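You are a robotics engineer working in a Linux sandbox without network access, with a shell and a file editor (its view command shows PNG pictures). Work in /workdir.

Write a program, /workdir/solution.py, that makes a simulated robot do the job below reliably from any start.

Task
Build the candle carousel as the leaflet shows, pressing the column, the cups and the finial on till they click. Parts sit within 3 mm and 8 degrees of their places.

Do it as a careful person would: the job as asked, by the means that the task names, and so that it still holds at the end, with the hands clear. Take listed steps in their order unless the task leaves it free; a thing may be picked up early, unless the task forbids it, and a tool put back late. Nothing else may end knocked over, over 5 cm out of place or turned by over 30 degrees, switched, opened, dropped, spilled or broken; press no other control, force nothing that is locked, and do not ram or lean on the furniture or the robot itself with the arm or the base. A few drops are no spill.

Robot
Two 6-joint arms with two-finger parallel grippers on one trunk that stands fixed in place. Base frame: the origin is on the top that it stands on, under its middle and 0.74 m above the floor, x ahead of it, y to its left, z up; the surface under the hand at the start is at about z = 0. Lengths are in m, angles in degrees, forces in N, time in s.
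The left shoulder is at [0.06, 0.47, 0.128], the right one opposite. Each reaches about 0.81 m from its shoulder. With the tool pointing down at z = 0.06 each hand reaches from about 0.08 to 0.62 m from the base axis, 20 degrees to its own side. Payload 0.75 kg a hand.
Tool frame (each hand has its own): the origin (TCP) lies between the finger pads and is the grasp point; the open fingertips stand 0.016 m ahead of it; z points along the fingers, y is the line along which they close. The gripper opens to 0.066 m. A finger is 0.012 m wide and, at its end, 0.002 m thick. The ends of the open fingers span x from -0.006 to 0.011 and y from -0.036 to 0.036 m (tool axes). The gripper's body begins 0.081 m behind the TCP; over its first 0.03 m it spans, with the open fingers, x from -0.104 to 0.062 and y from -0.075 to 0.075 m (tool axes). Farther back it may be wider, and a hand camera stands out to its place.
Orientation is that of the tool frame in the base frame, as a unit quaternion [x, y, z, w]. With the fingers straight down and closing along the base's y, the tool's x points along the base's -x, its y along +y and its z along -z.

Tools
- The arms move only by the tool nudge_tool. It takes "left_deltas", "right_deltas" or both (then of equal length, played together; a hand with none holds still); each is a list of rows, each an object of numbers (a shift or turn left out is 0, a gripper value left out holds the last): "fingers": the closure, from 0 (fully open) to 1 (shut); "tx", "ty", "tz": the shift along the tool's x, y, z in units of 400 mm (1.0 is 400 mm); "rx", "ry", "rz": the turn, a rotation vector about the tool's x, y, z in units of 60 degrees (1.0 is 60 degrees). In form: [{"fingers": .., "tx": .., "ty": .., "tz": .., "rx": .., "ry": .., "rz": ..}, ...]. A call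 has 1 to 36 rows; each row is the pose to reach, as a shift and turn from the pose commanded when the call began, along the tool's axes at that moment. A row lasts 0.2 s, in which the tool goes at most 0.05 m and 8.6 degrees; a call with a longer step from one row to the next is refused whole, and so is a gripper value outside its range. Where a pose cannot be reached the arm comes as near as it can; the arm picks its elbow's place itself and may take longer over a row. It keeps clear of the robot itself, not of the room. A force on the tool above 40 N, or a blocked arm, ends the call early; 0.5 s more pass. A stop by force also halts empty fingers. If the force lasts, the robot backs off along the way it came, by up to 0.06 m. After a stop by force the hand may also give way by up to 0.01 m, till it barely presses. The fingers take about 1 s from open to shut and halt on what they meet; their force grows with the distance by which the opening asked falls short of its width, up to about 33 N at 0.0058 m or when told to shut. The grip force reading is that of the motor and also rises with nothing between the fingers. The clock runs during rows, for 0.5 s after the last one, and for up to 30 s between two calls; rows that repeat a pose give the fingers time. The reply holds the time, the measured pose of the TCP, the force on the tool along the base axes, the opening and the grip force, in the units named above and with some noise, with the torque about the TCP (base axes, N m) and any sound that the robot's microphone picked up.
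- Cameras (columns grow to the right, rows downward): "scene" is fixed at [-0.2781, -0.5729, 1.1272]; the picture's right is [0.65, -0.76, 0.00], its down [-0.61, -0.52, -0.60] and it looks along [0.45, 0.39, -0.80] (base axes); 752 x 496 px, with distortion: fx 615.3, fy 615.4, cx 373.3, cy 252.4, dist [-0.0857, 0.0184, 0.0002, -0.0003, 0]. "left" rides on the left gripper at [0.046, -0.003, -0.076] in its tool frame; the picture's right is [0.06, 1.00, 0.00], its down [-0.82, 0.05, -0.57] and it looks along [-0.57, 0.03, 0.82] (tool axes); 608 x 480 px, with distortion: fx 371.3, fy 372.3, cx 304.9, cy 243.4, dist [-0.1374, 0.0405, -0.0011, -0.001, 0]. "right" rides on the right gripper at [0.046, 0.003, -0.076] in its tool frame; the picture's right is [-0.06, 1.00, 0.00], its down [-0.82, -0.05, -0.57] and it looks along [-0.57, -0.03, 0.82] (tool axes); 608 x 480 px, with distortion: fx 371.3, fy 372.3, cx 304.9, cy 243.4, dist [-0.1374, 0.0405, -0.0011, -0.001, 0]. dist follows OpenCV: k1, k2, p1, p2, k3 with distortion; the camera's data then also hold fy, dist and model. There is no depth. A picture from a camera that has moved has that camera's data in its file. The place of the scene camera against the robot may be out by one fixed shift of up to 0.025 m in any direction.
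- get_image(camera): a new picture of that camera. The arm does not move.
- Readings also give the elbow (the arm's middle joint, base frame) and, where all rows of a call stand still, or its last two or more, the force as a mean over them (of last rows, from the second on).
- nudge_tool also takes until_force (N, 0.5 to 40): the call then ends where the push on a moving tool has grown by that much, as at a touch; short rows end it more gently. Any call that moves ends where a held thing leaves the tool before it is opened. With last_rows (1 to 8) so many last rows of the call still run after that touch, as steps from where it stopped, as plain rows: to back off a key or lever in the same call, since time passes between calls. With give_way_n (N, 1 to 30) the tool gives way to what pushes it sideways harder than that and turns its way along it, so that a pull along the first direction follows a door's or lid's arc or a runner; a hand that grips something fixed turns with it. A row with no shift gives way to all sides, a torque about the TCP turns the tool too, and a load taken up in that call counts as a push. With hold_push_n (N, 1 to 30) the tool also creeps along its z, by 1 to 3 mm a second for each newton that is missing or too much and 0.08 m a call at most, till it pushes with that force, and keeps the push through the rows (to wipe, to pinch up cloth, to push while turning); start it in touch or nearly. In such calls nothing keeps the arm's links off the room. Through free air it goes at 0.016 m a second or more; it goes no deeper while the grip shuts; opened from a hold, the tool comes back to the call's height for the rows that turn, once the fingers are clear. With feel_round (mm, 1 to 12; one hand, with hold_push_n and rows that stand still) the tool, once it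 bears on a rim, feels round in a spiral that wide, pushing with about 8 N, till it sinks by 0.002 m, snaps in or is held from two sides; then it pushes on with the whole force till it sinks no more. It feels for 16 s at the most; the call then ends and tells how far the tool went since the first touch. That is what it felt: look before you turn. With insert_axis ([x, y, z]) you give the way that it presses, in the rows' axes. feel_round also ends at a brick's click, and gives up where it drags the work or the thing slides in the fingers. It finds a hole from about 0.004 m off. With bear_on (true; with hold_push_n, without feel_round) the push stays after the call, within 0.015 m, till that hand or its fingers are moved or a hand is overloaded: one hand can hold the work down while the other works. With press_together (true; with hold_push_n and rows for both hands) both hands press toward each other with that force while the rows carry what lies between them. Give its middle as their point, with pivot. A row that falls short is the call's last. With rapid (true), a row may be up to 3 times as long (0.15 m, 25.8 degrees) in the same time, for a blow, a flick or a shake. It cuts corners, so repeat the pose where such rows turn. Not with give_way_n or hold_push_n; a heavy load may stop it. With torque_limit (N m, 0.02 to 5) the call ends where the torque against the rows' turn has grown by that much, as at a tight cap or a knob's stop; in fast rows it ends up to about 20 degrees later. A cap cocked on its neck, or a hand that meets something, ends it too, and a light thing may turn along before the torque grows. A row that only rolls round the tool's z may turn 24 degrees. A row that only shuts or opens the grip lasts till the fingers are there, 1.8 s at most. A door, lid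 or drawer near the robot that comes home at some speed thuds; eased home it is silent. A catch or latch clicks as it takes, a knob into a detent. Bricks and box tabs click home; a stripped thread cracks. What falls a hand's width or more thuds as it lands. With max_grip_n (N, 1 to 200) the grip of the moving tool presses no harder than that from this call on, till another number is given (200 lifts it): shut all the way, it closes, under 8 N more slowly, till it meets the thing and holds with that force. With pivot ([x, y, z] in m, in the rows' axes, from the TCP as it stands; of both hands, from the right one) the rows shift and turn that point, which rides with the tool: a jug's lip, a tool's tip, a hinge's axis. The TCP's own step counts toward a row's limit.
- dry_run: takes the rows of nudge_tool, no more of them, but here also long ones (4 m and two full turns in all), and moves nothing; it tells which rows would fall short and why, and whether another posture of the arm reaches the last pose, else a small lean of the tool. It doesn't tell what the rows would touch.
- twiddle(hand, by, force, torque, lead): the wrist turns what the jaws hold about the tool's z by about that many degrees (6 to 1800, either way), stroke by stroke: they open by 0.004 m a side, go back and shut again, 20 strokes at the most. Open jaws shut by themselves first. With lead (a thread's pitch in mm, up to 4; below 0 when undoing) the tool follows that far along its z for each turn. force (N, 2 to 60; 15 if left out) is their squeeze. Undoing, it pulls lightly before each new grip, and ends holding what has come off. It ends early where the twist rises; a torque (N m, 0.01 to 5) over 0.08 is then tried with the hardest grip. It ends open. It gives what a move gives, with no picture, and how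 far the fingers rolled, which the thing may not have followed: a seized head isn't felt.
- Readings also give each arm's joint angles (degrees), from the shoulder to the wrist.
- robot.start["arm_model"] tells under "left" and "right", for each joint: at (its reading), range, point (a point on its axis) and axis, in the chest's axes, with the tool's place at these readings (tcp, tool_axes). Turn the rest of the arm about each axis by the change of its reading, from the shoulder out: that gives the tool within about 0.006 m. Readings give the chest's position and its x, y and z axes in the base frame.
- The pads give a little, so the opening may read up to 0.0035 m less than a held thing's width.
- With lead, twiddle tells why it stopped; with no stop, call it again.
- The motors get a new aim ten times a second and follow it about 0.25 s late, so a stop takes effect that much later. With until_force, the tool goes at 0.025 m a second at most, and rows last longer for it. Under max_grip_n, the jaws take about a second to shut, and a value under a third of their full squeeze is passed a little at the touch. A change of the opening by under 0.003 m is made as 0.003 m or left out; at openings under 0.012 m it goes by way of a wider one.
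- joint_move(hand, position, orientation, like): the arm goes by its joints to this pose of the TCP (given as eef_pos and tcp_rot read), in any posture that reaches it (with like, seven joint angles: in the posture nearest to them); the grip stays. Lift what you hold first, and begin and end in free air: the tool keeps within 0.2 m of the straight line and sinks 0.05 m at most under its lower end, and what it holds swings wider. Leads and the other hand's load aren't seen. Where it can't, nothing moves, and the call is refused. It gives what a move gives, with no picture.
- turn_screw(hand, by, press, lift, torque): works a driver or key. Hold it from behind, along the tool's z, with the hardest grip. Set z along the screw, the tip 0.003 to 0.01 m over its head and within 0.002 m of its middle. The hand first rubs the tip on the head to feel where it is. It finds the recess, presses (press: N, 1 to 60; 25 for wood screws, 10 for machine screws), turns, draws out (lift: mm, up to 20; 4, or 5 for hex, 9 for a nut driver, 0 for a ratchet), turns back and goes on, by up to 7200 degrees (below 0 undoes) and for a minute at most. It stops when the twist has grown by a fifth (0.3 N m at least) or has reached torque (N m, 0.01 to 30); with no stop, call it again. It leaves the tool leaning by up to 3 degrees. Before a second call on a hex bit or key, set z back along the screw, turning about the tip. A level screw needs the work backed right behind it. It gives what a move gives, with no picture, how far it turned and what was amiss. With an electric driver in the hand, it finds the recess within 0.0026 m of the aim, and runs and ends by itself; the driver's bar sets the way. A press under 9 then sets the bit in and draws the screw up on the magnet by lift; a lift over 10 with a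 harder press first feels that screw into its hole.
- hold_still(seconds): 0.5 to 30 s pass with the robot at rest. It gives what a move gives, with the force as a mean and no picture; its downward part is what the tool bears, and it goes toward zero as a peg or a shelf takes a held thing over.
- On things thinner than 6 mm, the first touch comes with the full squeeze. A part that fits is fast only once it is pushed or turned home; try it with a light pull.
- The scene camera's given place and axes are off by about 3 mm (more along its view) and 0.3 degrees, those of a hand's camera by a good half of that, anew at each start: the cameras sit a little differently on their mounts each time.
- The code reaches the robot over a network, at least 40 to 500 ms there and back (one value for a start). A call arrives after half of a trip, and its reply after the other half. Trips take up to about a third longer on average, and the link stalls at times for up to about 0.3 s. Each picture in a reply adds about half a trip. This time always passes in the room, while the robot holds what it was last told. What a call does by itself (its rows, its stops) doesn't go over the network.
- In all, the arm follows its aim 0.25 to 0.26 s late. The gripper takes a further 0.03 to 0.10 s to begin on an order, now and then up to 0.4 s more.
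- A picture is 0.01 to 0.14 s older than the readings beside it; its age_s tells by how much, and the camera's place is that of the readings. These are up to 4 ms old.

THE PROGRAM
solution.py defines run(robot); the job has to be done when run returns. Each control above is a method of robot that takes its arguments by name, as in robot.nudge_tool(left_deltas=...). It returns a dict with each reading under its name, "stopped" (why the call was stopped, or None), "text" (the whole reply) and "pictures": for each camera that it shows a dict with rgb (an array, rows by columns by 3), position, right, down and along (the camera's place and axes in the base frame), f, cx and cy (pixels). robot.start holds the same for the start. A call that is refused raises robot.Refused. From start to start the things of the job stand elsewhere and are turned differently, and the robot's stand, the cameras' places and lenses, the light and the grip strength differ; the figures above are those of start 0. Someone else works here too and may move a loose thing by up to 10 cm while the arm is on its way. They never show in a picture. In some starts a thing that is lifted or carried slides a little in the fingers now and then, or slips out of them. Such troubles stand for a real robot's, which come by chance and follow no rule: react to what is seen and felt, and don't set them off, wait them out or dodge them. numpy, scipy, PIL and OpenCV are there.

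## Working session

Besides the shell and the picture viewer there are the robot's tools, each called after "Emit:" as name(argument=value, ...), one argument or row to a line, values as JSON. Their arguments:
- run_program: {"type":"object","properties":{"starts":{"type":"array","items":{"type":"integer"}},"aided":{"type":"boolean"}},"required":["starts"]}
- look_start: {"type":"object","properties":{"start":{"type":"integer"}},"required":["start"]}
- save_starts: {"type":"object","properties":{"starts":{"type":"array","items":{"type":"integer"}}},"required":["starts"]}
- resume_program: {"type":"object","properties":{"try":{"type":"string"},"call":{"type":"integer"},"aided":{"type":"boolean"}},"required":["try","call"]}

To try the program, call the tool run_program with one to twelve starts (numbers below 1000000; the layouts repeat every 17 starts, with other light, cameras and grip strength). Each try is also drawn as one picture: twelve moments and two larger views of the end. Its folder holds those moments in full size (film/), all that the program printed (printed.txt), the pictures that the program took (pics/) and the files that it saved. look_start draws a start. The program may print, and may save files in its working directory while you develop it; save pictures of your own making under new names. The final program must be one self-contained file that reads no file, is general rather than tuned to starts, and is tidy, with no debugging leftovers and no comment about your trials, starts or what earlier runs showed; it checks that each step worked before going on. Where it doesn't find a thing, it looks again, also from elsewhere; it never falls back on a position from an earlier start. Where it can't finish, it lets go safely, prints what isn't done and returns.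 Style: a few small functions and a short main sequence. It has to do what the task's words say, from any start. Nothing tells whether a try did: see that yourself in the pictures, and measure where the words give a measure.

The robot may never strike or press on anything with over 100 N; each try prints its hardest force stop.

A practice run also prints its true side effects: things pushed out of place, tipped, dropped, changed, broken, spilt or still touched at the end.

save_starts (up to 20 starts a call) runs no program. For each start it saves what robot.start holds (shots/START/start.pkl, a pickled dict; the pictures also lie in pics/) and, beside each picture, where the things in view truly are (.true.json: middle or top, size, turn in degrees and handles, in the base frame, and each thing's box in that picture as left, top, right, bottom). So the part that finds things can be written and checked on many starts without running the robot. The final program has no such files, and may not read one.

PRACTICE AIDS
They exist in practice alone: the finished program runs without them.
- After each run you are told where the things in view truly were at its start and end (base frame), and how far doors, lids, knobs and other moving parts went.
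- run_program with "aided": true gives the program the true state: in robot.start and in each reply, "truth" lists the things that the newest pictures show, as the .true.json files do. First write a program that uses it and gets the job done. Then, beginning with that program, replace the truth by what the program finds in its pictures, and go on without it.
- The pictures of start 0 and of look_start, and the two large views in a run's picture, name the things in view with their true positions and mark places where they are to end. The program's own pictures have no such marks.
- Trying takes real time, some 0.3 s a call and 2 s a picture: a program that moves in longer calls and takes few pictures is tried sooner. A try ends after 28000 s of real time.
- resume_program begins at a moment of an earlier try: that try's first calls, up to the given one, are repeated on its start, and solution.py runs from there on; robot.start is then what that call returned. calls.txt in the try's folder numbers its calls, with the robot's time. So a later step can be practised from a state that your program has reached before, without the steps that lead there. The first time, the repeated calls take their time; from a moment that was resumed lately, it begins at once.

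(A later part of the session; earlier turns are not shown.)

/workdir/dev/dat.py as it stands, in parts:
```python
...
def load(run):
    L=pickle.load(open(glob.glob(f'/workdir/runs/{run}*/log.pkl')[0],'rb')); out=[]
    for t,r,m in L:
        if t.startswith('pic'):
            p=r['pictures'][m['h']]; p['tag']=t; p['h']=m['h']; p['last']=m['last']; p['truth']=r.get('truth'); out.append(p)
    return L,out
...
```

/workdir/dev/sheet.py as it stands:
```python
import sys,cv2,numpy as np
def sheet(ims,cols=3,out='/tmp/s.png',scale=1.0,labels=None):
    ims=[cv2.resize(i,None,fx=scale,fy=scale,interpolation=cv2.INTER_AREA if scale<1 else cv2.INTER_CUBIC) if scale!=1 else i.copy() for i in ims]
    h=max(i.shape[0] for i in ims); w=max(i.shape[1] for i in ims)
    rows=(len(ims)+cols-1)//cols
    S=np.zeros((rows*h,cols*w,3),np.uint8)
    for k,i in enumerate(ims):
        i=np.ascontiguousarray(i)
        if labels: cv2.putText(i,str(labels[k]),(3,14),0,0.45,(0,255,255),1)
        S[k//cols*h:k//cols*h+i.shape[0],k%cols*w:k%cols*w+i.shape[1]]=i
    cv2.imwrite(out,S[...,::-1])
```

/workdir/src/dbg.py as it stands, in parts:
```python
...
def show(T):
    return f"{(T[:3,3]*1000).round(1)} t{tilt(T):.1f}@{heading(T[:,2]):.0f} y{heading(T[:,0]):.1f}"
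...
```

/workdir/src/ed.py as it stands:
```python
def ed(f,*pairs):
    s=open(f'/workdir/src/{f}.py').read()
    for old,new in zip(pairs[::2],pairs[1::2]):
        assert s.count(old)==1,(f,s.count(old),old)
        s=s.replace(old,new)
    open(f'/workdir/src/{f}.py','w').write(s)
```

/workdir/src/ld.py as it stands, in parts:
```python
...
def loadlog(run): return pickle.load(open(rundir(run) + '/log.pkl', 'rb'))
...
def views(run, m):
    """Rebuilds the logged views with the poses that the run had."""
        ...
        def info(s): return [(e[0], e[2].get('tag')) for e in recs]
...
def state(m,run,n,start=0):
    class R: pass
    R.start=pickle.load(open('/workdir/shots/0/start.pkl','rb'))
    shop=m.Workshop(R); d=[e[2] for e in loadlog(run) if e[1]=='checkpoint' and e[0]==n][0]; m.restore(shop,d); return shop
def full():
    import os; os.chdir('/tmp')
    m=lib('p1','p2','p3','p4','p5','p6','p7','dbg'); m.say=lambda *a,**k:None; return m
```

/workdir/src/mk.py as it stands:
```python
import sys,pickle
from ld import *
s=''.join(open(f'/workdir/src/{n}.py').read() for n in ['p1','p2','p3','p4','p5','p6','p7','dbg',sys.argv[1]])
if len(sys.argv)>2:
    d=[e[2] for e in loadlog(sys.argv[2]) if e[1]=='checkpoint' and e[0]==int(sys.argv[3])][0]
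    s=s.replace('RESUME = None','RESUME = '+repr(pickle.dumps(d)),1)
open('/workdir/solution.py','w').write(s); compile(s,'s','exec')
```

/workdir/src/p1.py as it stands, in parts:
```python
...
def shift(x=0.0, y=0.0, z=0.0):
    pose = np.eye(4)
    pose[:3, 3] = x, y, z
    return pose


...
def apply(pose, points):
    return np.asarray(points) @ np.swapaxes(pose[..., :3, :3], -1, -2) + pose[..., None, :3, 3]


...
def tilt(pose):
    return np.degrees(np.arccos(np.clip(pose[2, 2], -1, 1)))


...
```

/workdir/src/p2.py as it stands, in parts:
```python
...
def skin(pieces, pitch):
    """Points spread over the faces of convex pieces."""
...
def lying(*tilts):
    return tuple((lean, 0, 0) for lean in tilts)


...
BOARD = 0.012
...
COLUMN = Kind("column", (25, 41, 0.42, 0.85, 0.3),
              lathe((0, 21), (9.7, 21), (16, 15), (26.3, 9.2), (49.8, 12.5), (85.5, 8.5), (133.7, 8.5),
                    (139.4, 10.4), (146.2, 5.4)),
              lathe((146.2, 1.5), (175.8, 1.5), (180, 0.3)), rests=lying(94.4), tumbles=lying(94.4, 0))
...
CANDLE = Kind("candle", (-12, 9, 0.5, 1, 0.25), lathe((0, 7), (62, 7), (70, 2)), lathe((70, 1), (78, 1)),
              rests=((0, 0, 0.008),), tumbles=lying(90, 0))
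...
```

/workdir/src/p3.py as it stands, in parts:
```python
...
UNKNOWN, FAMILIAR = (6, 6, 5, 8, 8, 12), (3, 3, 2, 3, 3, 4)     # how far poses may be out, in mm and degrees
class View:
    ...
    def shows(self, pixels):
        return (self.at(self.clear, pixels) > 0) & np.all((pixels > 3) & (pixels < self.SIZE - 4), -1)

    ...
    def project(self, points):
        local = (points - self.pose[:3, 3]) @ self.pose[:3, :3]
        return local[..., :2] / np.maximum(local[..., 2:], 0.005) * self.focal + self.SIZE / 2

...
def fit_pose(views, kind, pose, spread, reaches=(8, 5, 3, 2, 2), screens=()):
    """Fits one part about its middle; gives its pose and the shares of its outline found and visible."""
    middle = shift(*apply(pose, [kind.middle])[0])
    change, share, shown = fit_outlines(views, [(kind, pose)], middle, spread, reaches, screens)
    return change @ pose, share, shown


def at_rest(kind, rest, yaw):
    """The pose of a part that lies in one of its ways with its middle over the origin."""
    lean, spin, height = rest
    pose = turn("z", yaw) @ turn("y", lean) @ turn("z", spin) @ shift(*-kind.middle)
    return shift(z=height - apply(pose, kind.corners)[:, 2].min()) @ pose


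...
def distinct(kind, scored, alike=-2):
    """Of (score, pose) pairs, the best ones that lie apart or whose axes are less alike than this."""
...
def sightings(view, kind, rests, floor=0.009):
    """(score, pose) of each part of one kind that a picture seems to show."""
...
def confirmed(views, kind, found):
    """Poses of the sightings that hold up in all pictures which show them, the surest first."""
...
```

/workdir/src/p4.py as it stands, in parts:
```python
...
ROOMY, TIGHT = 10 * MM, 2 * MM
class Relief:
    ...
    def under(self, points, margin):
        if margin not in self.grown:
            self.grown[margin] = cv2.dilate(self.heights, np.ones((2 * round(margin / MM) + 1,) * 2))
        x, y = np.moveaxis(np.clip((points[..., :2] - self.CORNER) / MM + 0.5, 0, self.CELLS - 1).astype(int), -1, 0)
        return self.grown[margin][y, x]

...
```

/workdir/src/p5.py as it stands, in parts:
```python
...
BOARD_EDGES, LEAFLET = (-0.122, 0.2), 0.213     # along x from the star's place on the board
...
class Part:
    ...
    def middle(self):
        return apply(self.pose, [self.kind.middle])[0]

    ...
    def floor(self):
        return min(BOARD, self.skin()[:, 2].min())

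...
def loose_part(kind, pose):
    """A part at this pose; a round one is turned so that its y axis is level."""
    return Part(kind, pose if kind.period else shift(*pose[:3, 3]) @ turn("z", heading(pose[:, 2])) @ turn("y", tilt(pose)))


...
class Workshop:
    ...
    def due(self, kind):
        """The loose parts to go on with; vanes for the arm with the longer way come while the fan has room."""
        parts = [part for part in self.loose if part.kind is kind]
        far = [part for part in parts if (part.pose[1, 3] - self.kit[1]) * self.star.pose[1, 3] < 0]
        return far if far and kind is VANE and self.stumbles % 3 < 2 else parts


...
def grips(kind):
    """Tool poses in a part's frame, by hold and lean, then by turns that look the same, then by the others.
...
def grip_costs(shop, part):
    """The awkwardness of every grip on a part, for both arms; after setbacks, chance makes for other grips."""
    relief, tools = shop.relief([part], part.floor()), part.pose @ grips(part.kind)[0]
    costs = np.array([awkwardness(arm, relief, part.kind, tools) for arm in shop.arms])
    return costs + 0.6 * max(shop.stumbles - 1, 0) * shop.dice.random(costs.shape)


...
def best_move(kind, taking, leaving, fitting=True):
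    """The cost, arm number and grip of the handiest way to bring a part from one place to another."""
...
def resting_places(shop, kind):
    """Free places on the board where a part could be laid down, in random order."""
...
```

```bash
cd /workdir; ./sy 026 0 2000 | cut -c1-150; grep -h "detour\|SETBACK" runs/020_start355/say.txt | cut -c1-100 | head; grep -c search runs/025*/say.txt
```

```text
1106 MOVE finial left from [384 147 21] t84@20 y20 to [330 8.1 221] t2.3@81 y-7.8 True lean 60
1109 refit finial 1.00 0.99 [0.3 0.7 2.4] [384 148 23] t84@20 y19
1112 refit finial 0.99 0.99 [-0.1 0.2 0.1] [384 148 24] t83@20 y31
1115 grasp err [-0.5 -0.4 0.3] [3.8, -2.3, -0.2] [34 36 74 19 81 49]
1118 hold finial 1.00 0.72 1 open 0.0203 [-0.3 0.3 0.5] [-0.3 0.2 0.6]
1118 to [330 8.1 221] t2.3@81 y-7.8 True
1121 hold finial 0.98 0.73 1 open 0.0203 [-0.1 0.2 0.4] [-0.2 1 0.4]
1121 host hub 0.74 0.18 [0.2 -2.5 -0.7] [330 4.2 186] t2.3@84 y-7.7 1
1124 hold finial 0.94 0.72 1 open 0.0203 [-0.3 0.3 0.3] [-0.3 -1 0.5]
1124 host hub 0.66 0.11 [0.5 1.1 0.2] [331 5.2 187] t2.3@88 y-7.6 1
1125 hover [0 0] [-0.6 -0.1 16] [40 18 78 64 71 -89]
1126  down 2.5 0 [-0.4 -0.1 15] [1.7, -0.8, 1.1]
1127  down 5.0 0 [-0.7 0.4 13] [1.2, -1.1, 2.5]
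1128  down 7.5 0 [-0.6 0.3 11] [1.2, -2.5, 1.5]
1129  down 10 0 [-0.3 0.5 10] [0.7, -0.6, 1.1]
1130  down 12 0 [-0.4 0.1 4.8] [1.9, -0.9, 2.1]
1131  down 15 0 [0.1 0.3 3.2] [1.7, -0.6, 0.7]
1132  down 17 0 [-0.1 0.2 1.3] [1.0, -2.1, 2.6]
1133  down 20 0 [-0 -0.4 1.2] [2.3, -1.6, 3.8]
1134  down 20 2 [-0.2 -0.9 0.8] [2.1, -0.2, 7.8]
1134 end [-0.2 -0.9 0.8] 7.8 False
1135 touch finial True [-0.4 0.1]
1137 PRESS left [-73] 0.0817088900056625 [334 13 253] t104@-112 y-115
1141 refit finial 0.99 0.99 [-0.5 0 2.3] [330 6.6 223] t1.2@-136 y-7.6
1146  down 2.5 0 [-0.7 0.5 18] [1.7, -0.9, 0.3]
1147  down 5.0 0 [-0.1 -0.2 16] [0.3, -0.5, 2.2]
1148  down 7.5 0 [-0.2 -0.1 15] [0.5, -0.3, 1.8]
1149  down 10 0 [1 0.3 8.1] [2.4, -1.0, 1.8]
1150  down 10 0 [-0.2 0.2 8.7] [0.6, 0.7, 0.4]
1151  down 12 0 [-0.3 0.2 8.8] [-0.5, 0.1, 0.3]
1152  down 15 0 [-0.3 0 7.8] [1.9, -1.1, 2.1]
1153  down 17 0 [-0.2 -0.1 5.4] [0.6, -1.4, 2.2]
1154  down 20 0 [0 -0.6 5] [0.9, -0.2, 2.3]
1155  down 22 0 [0.3 -0.9 4.3] [0.8, -1.2, 4.9]
1156  down 22 2 [-0.5 -0.6 2.2] [2.1, -2.2, 6.6]
1157  down 25 2 [-0.1 -0.7 1.5] [0.7, -0.2, 7.9]
1158 ['heard: snap']
1158  down 25 5 [-0.6 0.2 0.1] [-0.9, 0.3, 9.3]
1158 end [-0.6 0.2 0.1] 9.3 True
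1169 host star base 0.86 0.31 [-0.2 -0.2 -0.1] [331 6.3 13] t0.2@-150 y-0.6 1
1169 examine candle 0.84 0.41 [-0.6 0.1 0.6] 0.4
1169 examine candle 0.55 0.20 [-0.3 -0.4 0] 0.3
1169 examine candle 0.94 0.45 [0.3 -0.2 0] 0.1
1169 examine candle 0.84 0.43 [-0.1 0.9 -0.1] 0.8
1169 examine candle 0.97 0.46 [-0.3 0.5 0.1] 0.2
1169 host hub 0.82 0.71 [-0.4 0.7 1.1] [330 5.7 188] t0.9@85 y-7.7 1
1169 examine vane 0.94 0.66 [-0.6 -0.1 0.3] 1.2
1169 examine vane 0.93 0.96 [-1.6 0.2 2] 1.0
1169 examine vane 0.89 0.33 [0.4 -0.3 0.6] 0.3
1169 examine vane 0.94 0.95 [-0.4 -0.1 0] 0.4
1169 examine vane 0.95 0.80 [-1.1 -0.4 3.3] 2.5
1169 examine vane 0.90 0.92 [-1 -0 1.4] 1.4
[232 669s] detour 2.0580252808477812 20 28
[547 1063s] SETBACK no candle is to be seen
[575 1122s] detour 2.703976562243276 20 33
[934 1555s] SETBACK the vane does not go into its seat
[1234 1923s] SETBACK the right arm does not reach that far
[1341 2050s] SETBACK the finial does not go into its seat
runs/025_start358/say.txt:10
runs/025_start359/say.txt:24
runs/025_start360/say.txt:13
runs/025_start361/say.txt:10
runs/025_start363/say.txt:160
runs/025_start364/say.txt:70
runs/025_start366/say.txt:10
runs/025_start367/say.txt:10
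runs/025_start368/say.txt:46
runs/025_start369/say.txt:317
runs/025_start370/say.txt:143
runs/025_start373/say.txt:10
```

View /workdir/runs/026_start368/film.png

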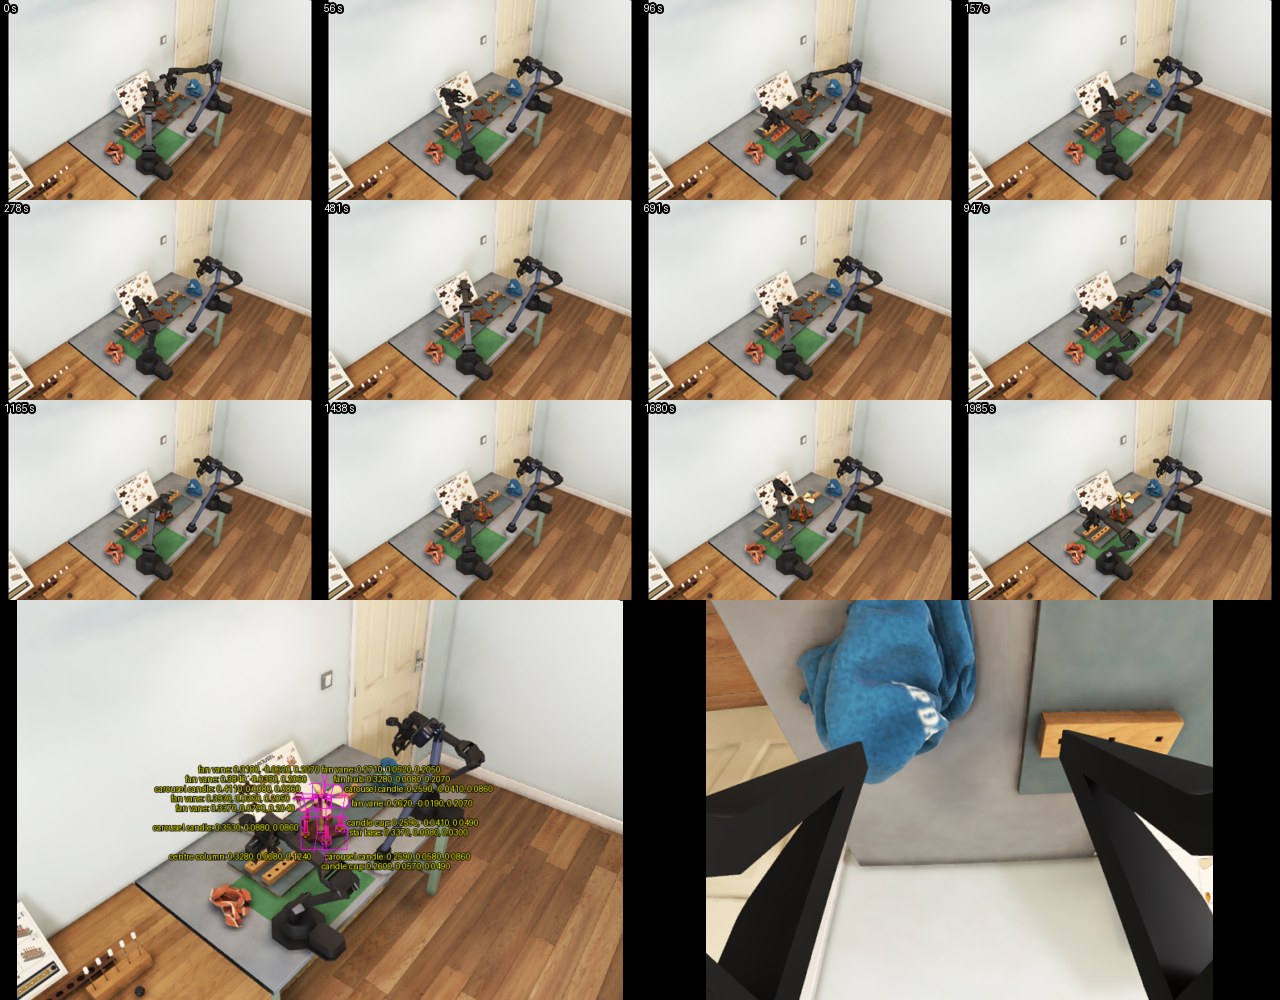

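```bash
cd /workdir/src; cat > t36.py <<'E'
from ld import *
m=full(); run='020_start355'; V=views(run,m); vs=[]; found=[]
for n in [e for e,_ in V.info() if 78<=e<=92]:
    v=V.n(n); vs.append(v); s=m.sightings(v,m.CANDLE,m.CANDLE.rests); found+=s
    print(n,[(round(a,2),(p[:3,3]*1000).round().tolist()) for a,p in s],len(m.confirmed(vs,m.CANDLE,found)))
for score,pose in m.distinct(m.CANDLE,found):
    sh=np.array([v.shows(v.project(m.apply(pose,m.CANDLE.corners))).mean() for v in vs]); seeing=[v for v,s in zip(vs,sh) if s>=min(.6,sh.max())]
    p,share,_=m.fit_pose(seeing,m.CANDLE,pose,m.UNKNOWN,reaches=(10,8,5,3,2,2)); print(round(score,2),m.show(pose),'->',m.show(p),round(share,2),[(v.n,round(m.fit_pose([v],m.CANDLE,p,m.FAMILIAR,(2,))[1],2)) for v in seeing])
E
OMP_NUM_THREADS=1 python t36.py; python dr.py 020_start355 84f 86f 88f 91f
```

```text
79 [(np.float64(1.09), [306.0, 246.0, 19.0]), (np.float64(0.91), [303.0, 280.0, 17.0]), (np.float64(0.9), [302.0, 320.0, 18.0])] 3
81 [(np.float64(1.11), [293.0, 245.0, 19.0]), (np.float64(0.97), [300.0, 285.0, 18.0])] 3
84 [(np.float64(1.1), [312.0, 379.0, 19.0]), (np.float64(1.08), [310.0, 331.0, 19.0]), (np.float64(1.16), [308.0, 284.0, 19.0]), (np.float64(1.11), [307.0, 238.0, 18.0])] 4
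86 [(np.float64(0.97), [305.0, 416.0, 17.0]), (np.float64(0.65), [293.0, 432.0, 16.0])] 5
88 [(np.float64(1.13), [313.0, 417.0, 19.0]), (np.float64(1.16), [310.0, 324.0, 19.0]), (np.float64(1.08), [311.0, 370.0, 19.0])] 4
91 [(np.float64(0.83), [312.0, 328.0, 18.0]), (np.float64(1.04), [300.0, 278.0, 18.0]), (np.float64(0.97), [303.0, 237.0, 17.0])] 3
1.16 [310.3 323.8  18.8] t4.0@153 y1.5 -> [306.2 326.7  20.8] t1.5@-120 y-0.4 0.56 [(79, np.float64(0.69)), (84, np.float64(0.82)), (88, np.float64(0.9)), (91, np.float64(0.91))]
1.16 [308.2 283.7  18.7] t3.4@-156 y0.3 -> [303.7 281.1  21.1] t0.2@115 y3.9 0.61 [(79, np.float64(0.73)), (81, np.float64(0.73)), (84, np.float64(0.81)), (91, np.float64(0.78))]
1.13 [312.9 416.7  19.1] t4.0@-149 y0.0 -> [307.2 414.1  22.5] t0.6@-41 y-0.4 0.8 [(86, np.float64(0.8)), (88, np.float64(0.8))]
1.11 [292.7 245.   19.5] t10.2@-38 y0.4 -> [302.8 237.1  20.5] t0.2@-47 y4.3 0.53 [(79, np.float64(0.74)), (81, np.float64(0.72)), (84, np.float64(0.89)), (91, np.float64(0.75))]
1.1 [311.5 378.7  19.5] t8.5@-117 y-0.1 -> [307.  370.6  20.4] t0.5@-57 y1.2 0.79 [(84, np.float64(0.8)), (88, np.float64(0.89))]
```

View /tmp/a.png

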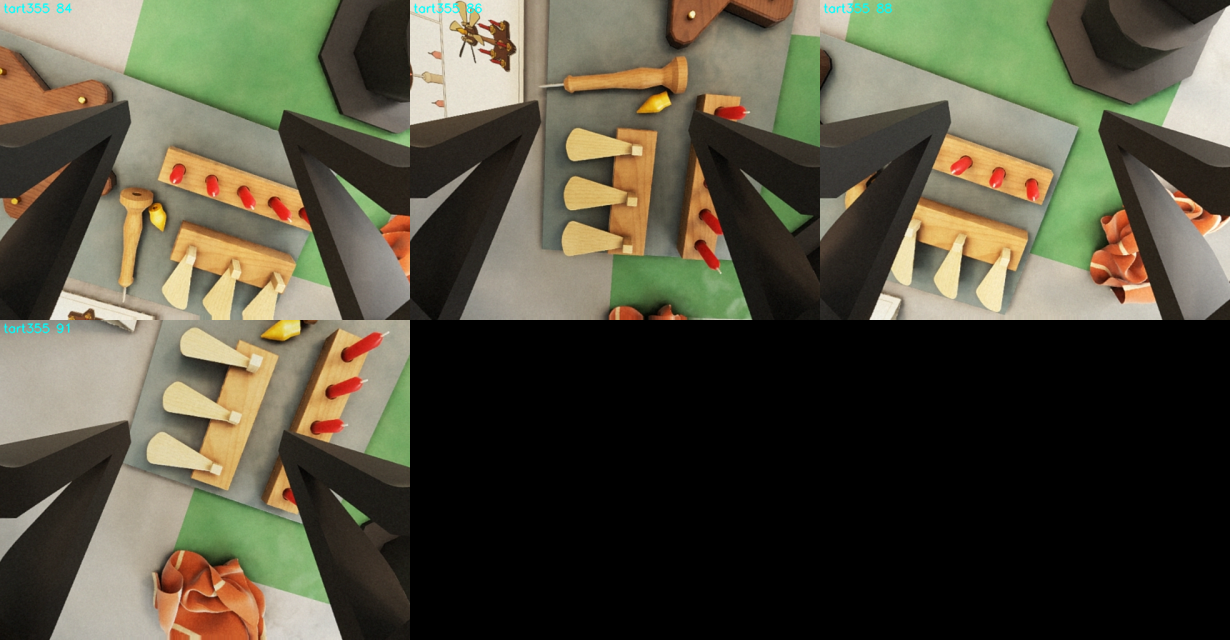

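```bash
cd /workdir/src; python - <<'E'
from ed import ed
ed('p3','''        if share > 0.6 and score + share > 1.4:''','''        share = max(share, np.mean([fit_pose([view], kind, pose, FAMILIAR, (2,))[1] for view in seeing]) - 0.15)
        if share > 0.6 and score + share > 1.4:''')
ed('p5','(1200, 3)','(3600, 3)')
E
export OMP_NUM_THREADS=1; python t36.py | head -6 | sed 's/.*\] //'; time timeout 500 python t35.py 020_start354; python mk.py x3
```

```text
3
3
4
5
5
5
020_start354 y0.010 !no hand can bring a column to its seat
real	1m6.776s
user	1m2.456s
sys	0m3.873s
```

```bash
cd /workdir/src; cat > t37.py <<'E'
from ld import *
m=full(); r='020_start354'; L=loadlog(r); cps=[e for e in L if e[1]=='checkpoint']; print([e[0] for e in cps[:5]])
shop=state(m,r,cps[0][0]); shop.stumbles=0
for p in shop.loose: print(p.kind.name,(p.middle()*1000).round(),m.show(p.pose))
col=shop.due(m.COLUMN)[0]; T,R=m.grips(m.COLUMN); c=m.grip_costs(shop,col); lv=m.grip_costs(shop,shop.steps[0][0])
lean=lambda g:np.degrees(np.arctan2(-g[2,0],-g[2,2])).round()
for a in (0,1):
    print('take',a,[(lean(T[i,0,0]),round(m.apply(T[i,0,0],[m.PAD])[0,2]*1000),round(c[a,i].min(),1)) for i in range(len(T)) if np.isfinite(c[a,i].min())])
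    print('seat',a,[(lean(T[i,0,0]),round(m.apply(T[i,0,0],[m.PAD])[0,2]*1000),round(lv[a,i].min(),1)) for i in range(len(T)) if np.isfinite(lv[a,i].min()) and R[i].min()<100])
P=list(m.resting_places(shop,m.COLUMN)); print(len(P),sum(m.tilt(p.pose)>10 for p in P))
for p in [p for p in P if m.tilt(p.pose)>10][:40]:
    g=m.grip_costs(shop,p); print((p.middle()[:2]*1000).round(),m.show(p.pose)[-20:],m.best_move(m.COLUMN,c,g,False)[:2],m.best_move(m.COLUMN,g,lv)[:2])
E
OMP_NUM_THREADS=1 python t37.py 2>&1 | sed 's/np.float64//g; s/np.int64//g' | cut -c1-700; python dr.py 020_start354 79f 84f 142f
```

```text
[100, 106, 123, 123, 136]
column [494.  70.  27.] [457.2 133.5  31.8] t93.7@-60 y120.2
cup [ 342. -152.   27.] [ 341.8 -151.6   12.9] t0.5@-152 y-151.7
cup [ 325. -225.   28.] [ 324.9 -225.3   13. ] t1.1@-143 y-142.9
cup [ 201. -340.   20.] [ 201.8 -339.1    5.3] t4.6@-154 y-153.8
cup [ 193. -179.   15.] [ 192.9 -178.8    0.9] t0.5@151 y150.6
cup [ 184. -118.   15.] [ 183.8 -117.6    0.9] t0.2@-101 y-101.4
candle [303. 329.  54.] [303.4 328.9  19.4] t1.0@-158 y-158.3
candle [302. 373.  56.] [302.4 373.1  20.8] t0.6@-131 y-130.7
candle [302. 196.  55.] [302.1 196.2  20.4] t0.2@96 y95.9
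candle [302. 285.  55.] [302.3 284.4  20.2] t0.3@128 y127.5
candle [302. 240.  56.] [302.1 240.2  20.6] t0.3@90 y89.9
hub [ 467. -126.   31.] [ 467.6 -125.7   13.6] t0.6@116 y0.0
vane [ 444. -228.   49.] [ 403.  -228.5   41. ] t2.9@22 y-0.1
vane [444. 310.  48.] [402.8 309.7  40. ] t2.2@14 y-0.1
vane [444. 248.  48.] [402.8 247.8  39.6] t1.9@7 y-0.1
vane [ 444. -290.   48.] [ 403.  -290.6   40.6] t2.8@27 y-0.1
vane [444. 372.  48.] [402.9 371.6  40.7] t2.8@11 y0.0
vane [ 444. -352.   49.] [ 403.1 -352.4   40.8] t2.2@40 y0.4
finial [478. -11.  24.] [456.6 -11.3  21.5] t82.0@0 y0.2
take 0 [((135.0), 83, (0.2)), ((-120.0), 82, (0.0)), ((-105.0), 81, (0.2)), ((105.0), 81, (0.0)), ((120.0), 82, (0.0)), ((135.0), 91, (0.2)), ((-120.0), 90, (0.0)), ((-105.0), 89, (0.2)), ((105.0), 89, (0.1)), ((120.0), 90, (0.0)), ((135.0), 81, (0.2)), ((-120.0), 80, (0.0)), ((-105.0), 80, (0.2)), ((105.0), 80, (0.0)), ((120.0), 80, (0.0)), ((-135.0), 81, (1.4)), ((135.0), 93, (0.2)), ((-120.0), 92, (0.0)), ((-105.0), 92, (0.2)), ((105.0), 92, (0.3)), ((120.0), 92, (0.0)), ((-135.0), 93, (0.2)), ((135.0), 106, (0.1)), ((-120.0), 105, (0.0)), ((150.0), 106, (0.5)), ((-105.0), 105, (1.3)), ((105.0), 105, (1.7)), ((120.0), 106, (0.0)), ((-135.0), 106, (0.1))]
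seat 0 [((-76.0), 79, (0.0)), ((-68.0), 79, (0.0)), ((-60.0), 78, (0.0)), ((-52.0), 78, (0.0)), ((-45.0), 77, (0.0)), ((-76.0), 87, (0.0)), ((-68.0), 87, (0.0)), ((-60.0), 86, (0.0)), ((-52.0), 86, (0.0)), ((-45.0), 85, (0.0)), ((-76.0), 80, (0.0)), ((-68.0), 80, (0.0)), ((-60.0), 80, (0.0)), ((-52.0), 79, (0.0)), ((-45.0), 79, (0.0)), ((-76.0), 92, (0.0)), ((-68.0), 92, (0.0)), ((-60.0), 92, (0.0)), ((-52.0), 91, (0.0)), ((-45.0), 91, (0.0)), ((-85.0), 105, (0.0)), ((-76.0), 105, (0.0)), ((-68.0), 105, (0.0)), ((-60.0), 104, (0.0)), ((-52.0), 104, (0.0)), ((-45.0), 104, (0.0))]
take 1 []
seat 1 [((-76.0), 79, (0.2)), ((-68.0), 79, (0.0)), ((-60.0), 78, (0.0)), ((-52.0), 78, (0.0)), ((-45.0), 77, (0.0)), ((-76.0), 87, (0.0)), ((-68.0), 87, (0.0)), ((-60.0), 86, (0.0)), ((-52.0), 86, (0.0)), ((-45.0), 85, (0.0)), ((-76.0), 80, (0.2)), ((-68.0), 80, (0.0)), ((-60.0), 80, (0.0)), ((-52.0), 79, (0.0)), ((-45.0), 79, (0.0)), ((-76.0), 92, (0.0)), ((-68.0), 92, (0.0)), ((-60.0), 92, (0.0)), ((-52.0), 91, (0.0)), ((-45.0), 91, (0.0)), ((-85.0), 105, (0.3)), ((-76.0), 105, (0.0)), ((-68.0), 105, (0.0)), ((-60.0), 104, (0.0)), ((-52.0), 104, (0.0)), ((-45.0), 104, (0.0))]
57 1
[ 260. -286.] 3.7] t94.4@-89 y90.7 ((inf), (0)) ((0.20124163058669253), (1))
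```

View /tmp/a.png

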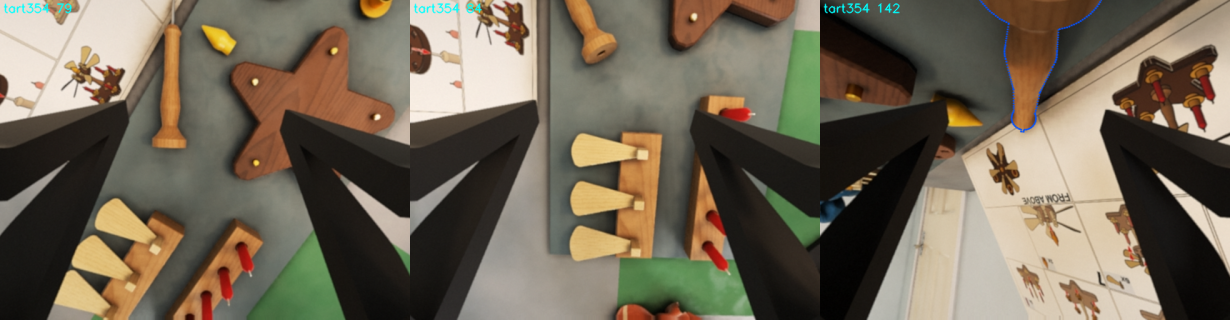

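```bash
cd /workdir/src; python - <<'E'
from ed import ed
ed('p5','''def resting_places(shop, kind):
    """Free places on the board where a part could be laid down, in random order."""
    relief = shop.relief(floor=0)
    for x, y, yaw in shop.dice.uniform([BOARD_EDGES[0], -0.3, 0], [BOARD_EDGES[1], 0.3, 360], (3600, 3)):
        rest = kind.tumbles[shop.dice.integers(len(kind.tumbles))]
        place = loose_part(kind, shift(*shop.kit + [x, y], BOARD) @ at_rest(kind, rest, yaw))
        span = place.skin()[:, 0] - shop.kit[0]
        if (BOARD_EDGES[0] + 0.02 < span.min() and span.max() < BOARD_EDGES[1] - 0.02
                and relief.under(place.skin(), 2 * ROOMY).max() < 0.005):
            yield place
''','''def resting_places(shop, part):
    """Free places on the board where a part could be laid down, in random order but the roomy ones first."""
    kind, relief = part.kind, shop.relief([part], 0)
    for margin in [2 * ROOMY] * 1200 + [ROOMY] * (6000 if kind is COLUMN else 600):
        x, y, yaw = shop.dice.uniform([BOARD_EDGES[0], -0.3, 0], [BOARD_EDGES[1], 0.3, 360])
        rest = kind.tumbles[shop.dice.integers(len(kind.tumbles))]
        place = loose_part(kind, shift(*shop.kit + [x, y], BOARD) @ at_rest(kind, rest, yaw))
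        span = place.skin()[:, 0] - shop.kit[0]
        if (BOARD_EDGES[0] + margin < span.min() and span.max() < BOARD_EDGES[1] - margin
                and relief.under(place.skin(), margin).max() < 0.005):
            yield place
''','resting_places(later, kind)','resting_places(later, part)',
'''        first, *move = best_move(kind, taking, grip_costs(shop, place), place.host is not None)
        if np.isfinite(first):
            second = best_move(kind, grip_costs(later, place), leaving)[0]''',
'''        first, *move = best_move(kind, taking, grip_costs(shop, place, part), place.host is not None)
        if np.isfinite(first):
            second = best_move(kind, grip_costs(later, place, part), leaving)[0]''',
'''def grip_costs(shop, part):''','''def grip_costs(shop, part, gone=None):''',
'''shop.relief([part], part.floor()), part.pose @ grips''','''shop.relief([part, gone], part.floor()), part.pose @ grips''')
ed('p2','rests=lying(94.4), tumbles=lying(94.4, 0))','rests=lying(94.4), tumbles=lying(94.4))')
ed('p6','resting_places(shop, arm.load.kind)','resting_places(shop, arm.load)')
E
sed -i 's/resting_places(shop,m.COLUMN)/resting_places(shop,col)/; s/m.grip_costs(shop,p);/m.grip_costs(shop,p,col);/; s/\[:40\]/[:80]/' t37.py; time OMP_NUM_THREADS=1 python t37.py 2>&1 | sed 's/np.float64//g; s/np.int64//g' | cut -c1-130 | tail -n +25 | grep -v "t94.* ((inf), (0)) (("; grep -h "^\[[0-9 s]*\] MOVE column" ../runs/02[05]*/say.txt | cut -c1-170
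```

```text
79 79
[ 263. -204.] 3.7] t94.4@-97 y82.7 ((0.7242314142172867), (0)) ((0.22849210880046772), (1))
[ 260. -232.] 3.7] t94.4@-91 y88.7 ((5.860502088169807), (0)) ((0.16407546109155674), (1))
[446. 127.] .7] t94.4@-68 y111.8 ((0.0), (0)) ((3.0009875600728813), (0))
[465. 120.] .7] t94.4@-71 y109.1 ((0.0), (0)) ((3.294505382875393), (0))
[ 288. -181.] 3.7] t94.4@-92 y88.2 ((0.19854714619052877), (0)) ((0.5543990868734611), (1))
[ 284. -170.] .7] t94.4@-112 y68.4 ((1.735361916700914), (0)) ((0.46532658258098214), (1))
[363. 156.] 3.7] t94.4@-170 y9.8 ((0.0), (0)) ((2.448337447489272), (0))
[433. 165.] .7] t94.4@-159 y21.2 ((0.0), (0)) ((0.16407546109155674), (0))
[362. 161.] .7] t94.4@26 y-154.1 ((0.0), (0)) ((0.16407546109155674), (0))
[407. 118.] .7] t94.4@-59 y121.4 ((0.0), (0)) ((2.2257452747981343), (0))
[ 257. -162.] 3.7] t94.4@-86 y94.2 ((0.10993136217698662), (0)) ((0.16407546109155674), (1))
[339. 145.] 3.7] t94.4@177 y-2.8 ((1.2000000000000002), (0)) ((2.6591006952896996), (0))
[ 269. -154.] .7] t94.4@-79 y101.0 ((0.10993136217698662), (0)) ((0.16407546109155674), (1))
[425. 115.] .7] t94.4@-50 y129.8 ((0.0), (0)) ((inf), (0))
[421. 118.] .7] t94.4@-70 y109.7 ((0.0), (0)) ((1.7242286974295107), (0))
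[433. 120.] .7] t94.4@-53 y126.6 ((0.0), (0)) ((inf), (0))
[ 266. -157.] .7] t94.4@-104 y75.6 ((0.15027603303816395), (0)) ((0.3853378332662435), (1))
[434. 123.] .7] t94.4@-69 y111.1 ((0.0), (0)) ((2.6286651947199173), (0))
[235. 260.] 3.7] t94.4@96 y-84.1 ((0.8), (0)) ((1.6116021968309213), (0))
[ 260. -208.] 3.7] t94.4@-81 y99.2 ((0.6099395146990086), (0)) ((0.16407546109155674), (1))
[460.  88.] .7] t94.4@107 y-73.3 ((1.7603609374082212), (0)) ((0.16407546109155674), (0))
[470. 104.] .7] t94.4@103 y-76.6 ((1.0295693354586206), (0)) ((0.16407546109155674), (0))
[470. 137.] .7] t94.4@-100 y79.6 ((0.0), (0)) ((1.1046114428704452), (0))
[ 253. -160.] 3.7] t94.4@-81 y99.2 ((0.10993136217698662), (0)) ((0.16407546109155674), (1))
[465. 111.] .7] t94.4@-69 y111.4 ((0.0), (0)) ((5.0853595391002235), (0))
[408. 151.] 3.7] t94.4@-171 y8.7 ((0.0), (0)) ((0.16407546109155674), (0))
[433. 115.] .7] t94.4@120 y-60.4 ((0.17030519804409508), (0)) ((0.20000000000000073), (0))
[454. 137.] 3.7] t94.4@-85 y94.9 ((0.0), (0)) ((1.6749519467726512), (0))
[351. 158.] .7] t94.4@-165 y14.7 ((0.4), (0)) ((inf), (0))
[417. 146.] .7] t94.4@-23 y156.5 ((0.0), (0)) ((0.9148075319393629), (0))
[ 245. -181.] .7] t94.4@-100 y80.4 ((0.17838226605632757), (0)) ((0.3400882225342871), (1))
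[ 257. -208.] .7] t94.4@-109 y70.9 ((2.1096474149796216), (0)) ((0.46919741856590447), (1))
[413. 149.] .7] t94.4@-34 y145.6 ((0.0), (0)) ((3.457572705937628), (0))
[ 285. -173.] 3.7] t94.4@-91 y89.4 ((0.1726023440374463), (0)) ((0.20000000000000073), (1))
[421. 107.] .7] t94.4@141 y-38.6 ((0.17030519804409508), (0)) ((0.21247485827895327), (0))
[ 267. -179.] .7] t94.4@-113 y66.7 ((1.0316899939859208), (0)) ((0.564655197971088), (1))
[438.  89.] .7] t94.4@-50 y130.2 ((0.0), (0)) ((inf), (0))
[ 241. -157.] 3.7] t94.4@-88 y92.5 ((0.10993136217698662), (0)) ((0.19101249409223173), (1))
[467. 142.] .7] t94.4@64 y-116.3 ((0.0), (0)) ((0.20000000000000073), (0))
[ 244. -202.] 3.7] t94.4@-92 y87.9 ((0.3029695702559822), (0)) ((0.18623525948057432), (1))
[462. 130.] .7] t94.4@-70 y110.3 ((0.0), (0)) ((2.996344197923689), (0))
[431. 129.] .7] t94.4@-58 y122.5 ((0.0), (0)) ((2.894672164687437), (0))
[ 260. -156.] .7] t94.4@-106 y74.4 ((0.14042966448436303), (0)) ((0.4334939641497749), (1))
[ 254. -158.] .7] t94.4@-108 y71.8 ((0.15027603303816395), (0)) ((0.5150917744931922), (1))
[427. 131.] .7] t94.4@-65 y115.3 ((0.0), (0)) ((1.6724839296174125), (0))
[ 263. -172.] .7] t94.4@-71 y109.2 ((0.10993136217698662), (0)) ((0.16407546109155674), (1))
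[386. 159.] .7] t94.4@-156 y24.2 ((0.0), (0)) ((1.6116021968309213), (0))
[416. 152.] .7] t94.4@-29 y150.5 ((0.0), (0)) ((1.441225660872231), (0))
[469. 135.] .7] t94.4@-66 y114.4 ((0.0), (0)) ((3.434524695291419), (0))
[ 260. -184.] .7] t94.4@-112 y68.4 ((0.8631546463655446), (0)) ((0.5557999077801958), (1))
[413. 159.] .7] t94.4@-32 y148.2 ((0.0), (0)) ((3.189032469347962), (0))
[ 257. -229.] 3.7] t94.4@-87 y92.9 ((2.477707676480379), (0)) ((0.16407546109155674), (1))
[ 255. -209.] .7] t94.4@-77 y102.9 ((0.4584879713759915), (0)) ((0.16407546109155674), (1))
[ 268. -182.] .7] t94.4@-106 y73.6 ((0.5819806753027651), (0)) ((0.4050470445193981), (1))
[106 242s] MOVE column left from [483.8 138.1  34.9] t94.2@-167 y12.5 to [330.6 -39.3  34. ] t0.0@0 y0.3 True lean -60
[103 202s] MOVE column right from [474.   37.5  32.1] t94.6@-68 y112.3 to [323.4  11.1  34. ] t0.0@0 y0.3 True lean -68
[115 257s] MOVE column left from [511.9 157.7  35. ] t94.4@164 y-16.0 to [329.9   7.2  34. ] t0.0@0 y-0.1 True lean -68
[100 195s] MOVE column left from [475.7 125.6  33.9] t94.2@144 y-35.6 to [329.2   5.9  34. ] t0.0@0 y-0.4 True lean -68
[100 204s] MOVE column left from [457.2 133.5  31.8] t93.7@-60 y120.2 to [ 272.  -131.4   33.7] t94.4@-97 y82.7 False lean 150
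[136 310s] MOVE column left from [456.9 133.1  35.7] t95.0@-60 y120.4 to [ 287.4 -104.9   33.7] t94.4@-109 y70.8 False lean 135
[169 368s] MOVE column right from [ 282.5 -104.1   34.4] t94.6@-107 y72.9 to [327.5   9.4  33.6] t0.1@-164 y0.1 True lean -68
[190 600s] MOVE column left from [352.5 194.1  35.1] t94.4@7 y-173.1 to [321.9  50.1  34. ] t0.0@0 y-1.6 True lean -68
[104 257s] MOVE column left from [522.1 173.6  35.2] t94.5@-170 y9.7 to [328.9   5.1  34. ] t0.0@0 y-0.9 True lean -60
[104 236s] MOVE column left from [451.3  57.4  34.1] t94.4@65 y-114.8 to [335.2 -42.2  34. ] t0.0@0 y-0.1 True lean -76
[111 260s] MOVE column right from [288.7  93.1  33.9] t94.2@-28 y152.1 to [274.5 -92.6  34. ] t0.0@0 y0.0 True lean -60
[102 258s] MOVE column left from [518.2 251.6  35.1] t94.6@-120 y60.2 to [325.    8.8  34. ] t0.0@0 y0.1 True lean -60
[102 214s] MOVE column left from [485.5 179.6  35.6] t93.7@82 y-98.0 to [330.9 108.6  34. ] t0.0@0 y-0.3 True lean -68
[103 222s] MOVE column left from [512.8 177.8  35.8] t94.7@-135 y45.0 to [322.9 -44.5  34. ] t0.0@0 y-0.4 True lean -60
[101 237s] MOVE column left from [458.3 121.1  34. ] t94.1@135 y-44.8 to [329.7   8.   34. ] t0.0@0 y-0.2 True lean -76
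[103 250s] MOVE column right from [528.7 106.6  34.2] t93.9@-117 y62.7 to [334.    7.7  34. ] t0.0@0 y0.1 True lean -60
[196 659s] MOVE column left from [477.1 126.4  33.7] t93.9@144 y-35.7 to [331.2   6.2  34. ] t0.0@0 y-0.4 True lean -76
[102 258s] MOVE column left from [519.9 260.6  35.1] t94.6@-110 y70.4 to [334.3  11.3  34. ] t0.0@0 y0.2 True lean -60
[103 258s] MOVE column left from [479.4  41.8  31.7] t93.3@80 y-100.2 to [327.5   6.1  34. ] t0.0@0 y-0.7 True lean -76
[105 238s] MOVE column right from [541.3 151.5  28.7] t91.0@-118 y62.2 to [330.2  15.2  34. ] t0.0@0 y0.4 True lean -52
real	0m16.724s
user	0m14.566s
sys	0m2.163s
```

```bash
cd /workdir/src; python - <<'E'
from ed import ed
ed('p2','rests=lying(94.4), tumbles=lying(94.4))','rests=lying(94.4), tumbles=lying(94.4, 0))')
E
export OMP_NUM_THREADS=1; time timeout 500 python t35.py 020_start354; python mk.py x3
```

```text
020_start354 y0.010 colL105(inf)*[469. 114.]t94 colL-60(0.2) finR105(0.0)*[ 259. -162.]t83 cupR30(0.4) cupR0(0.2) cupR15(0.2) cupL15(0.2) cupR0(0.0) canR45(0.6) canL15(0.2) canL15(0.2) canL0(0.1) canL0(0.1) hubR30(0.4) vanR30(0.9) vanR45(0.7) vanR30(1.4) vanL15(1.3) vanL15(1.2) vanL15(0.9) finR45(0.6) PRESS [inf  0.  0.  0.  0.  0.  0.]
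real	3m31.302s
user	3m22.340s
sys	0m8.890s
```

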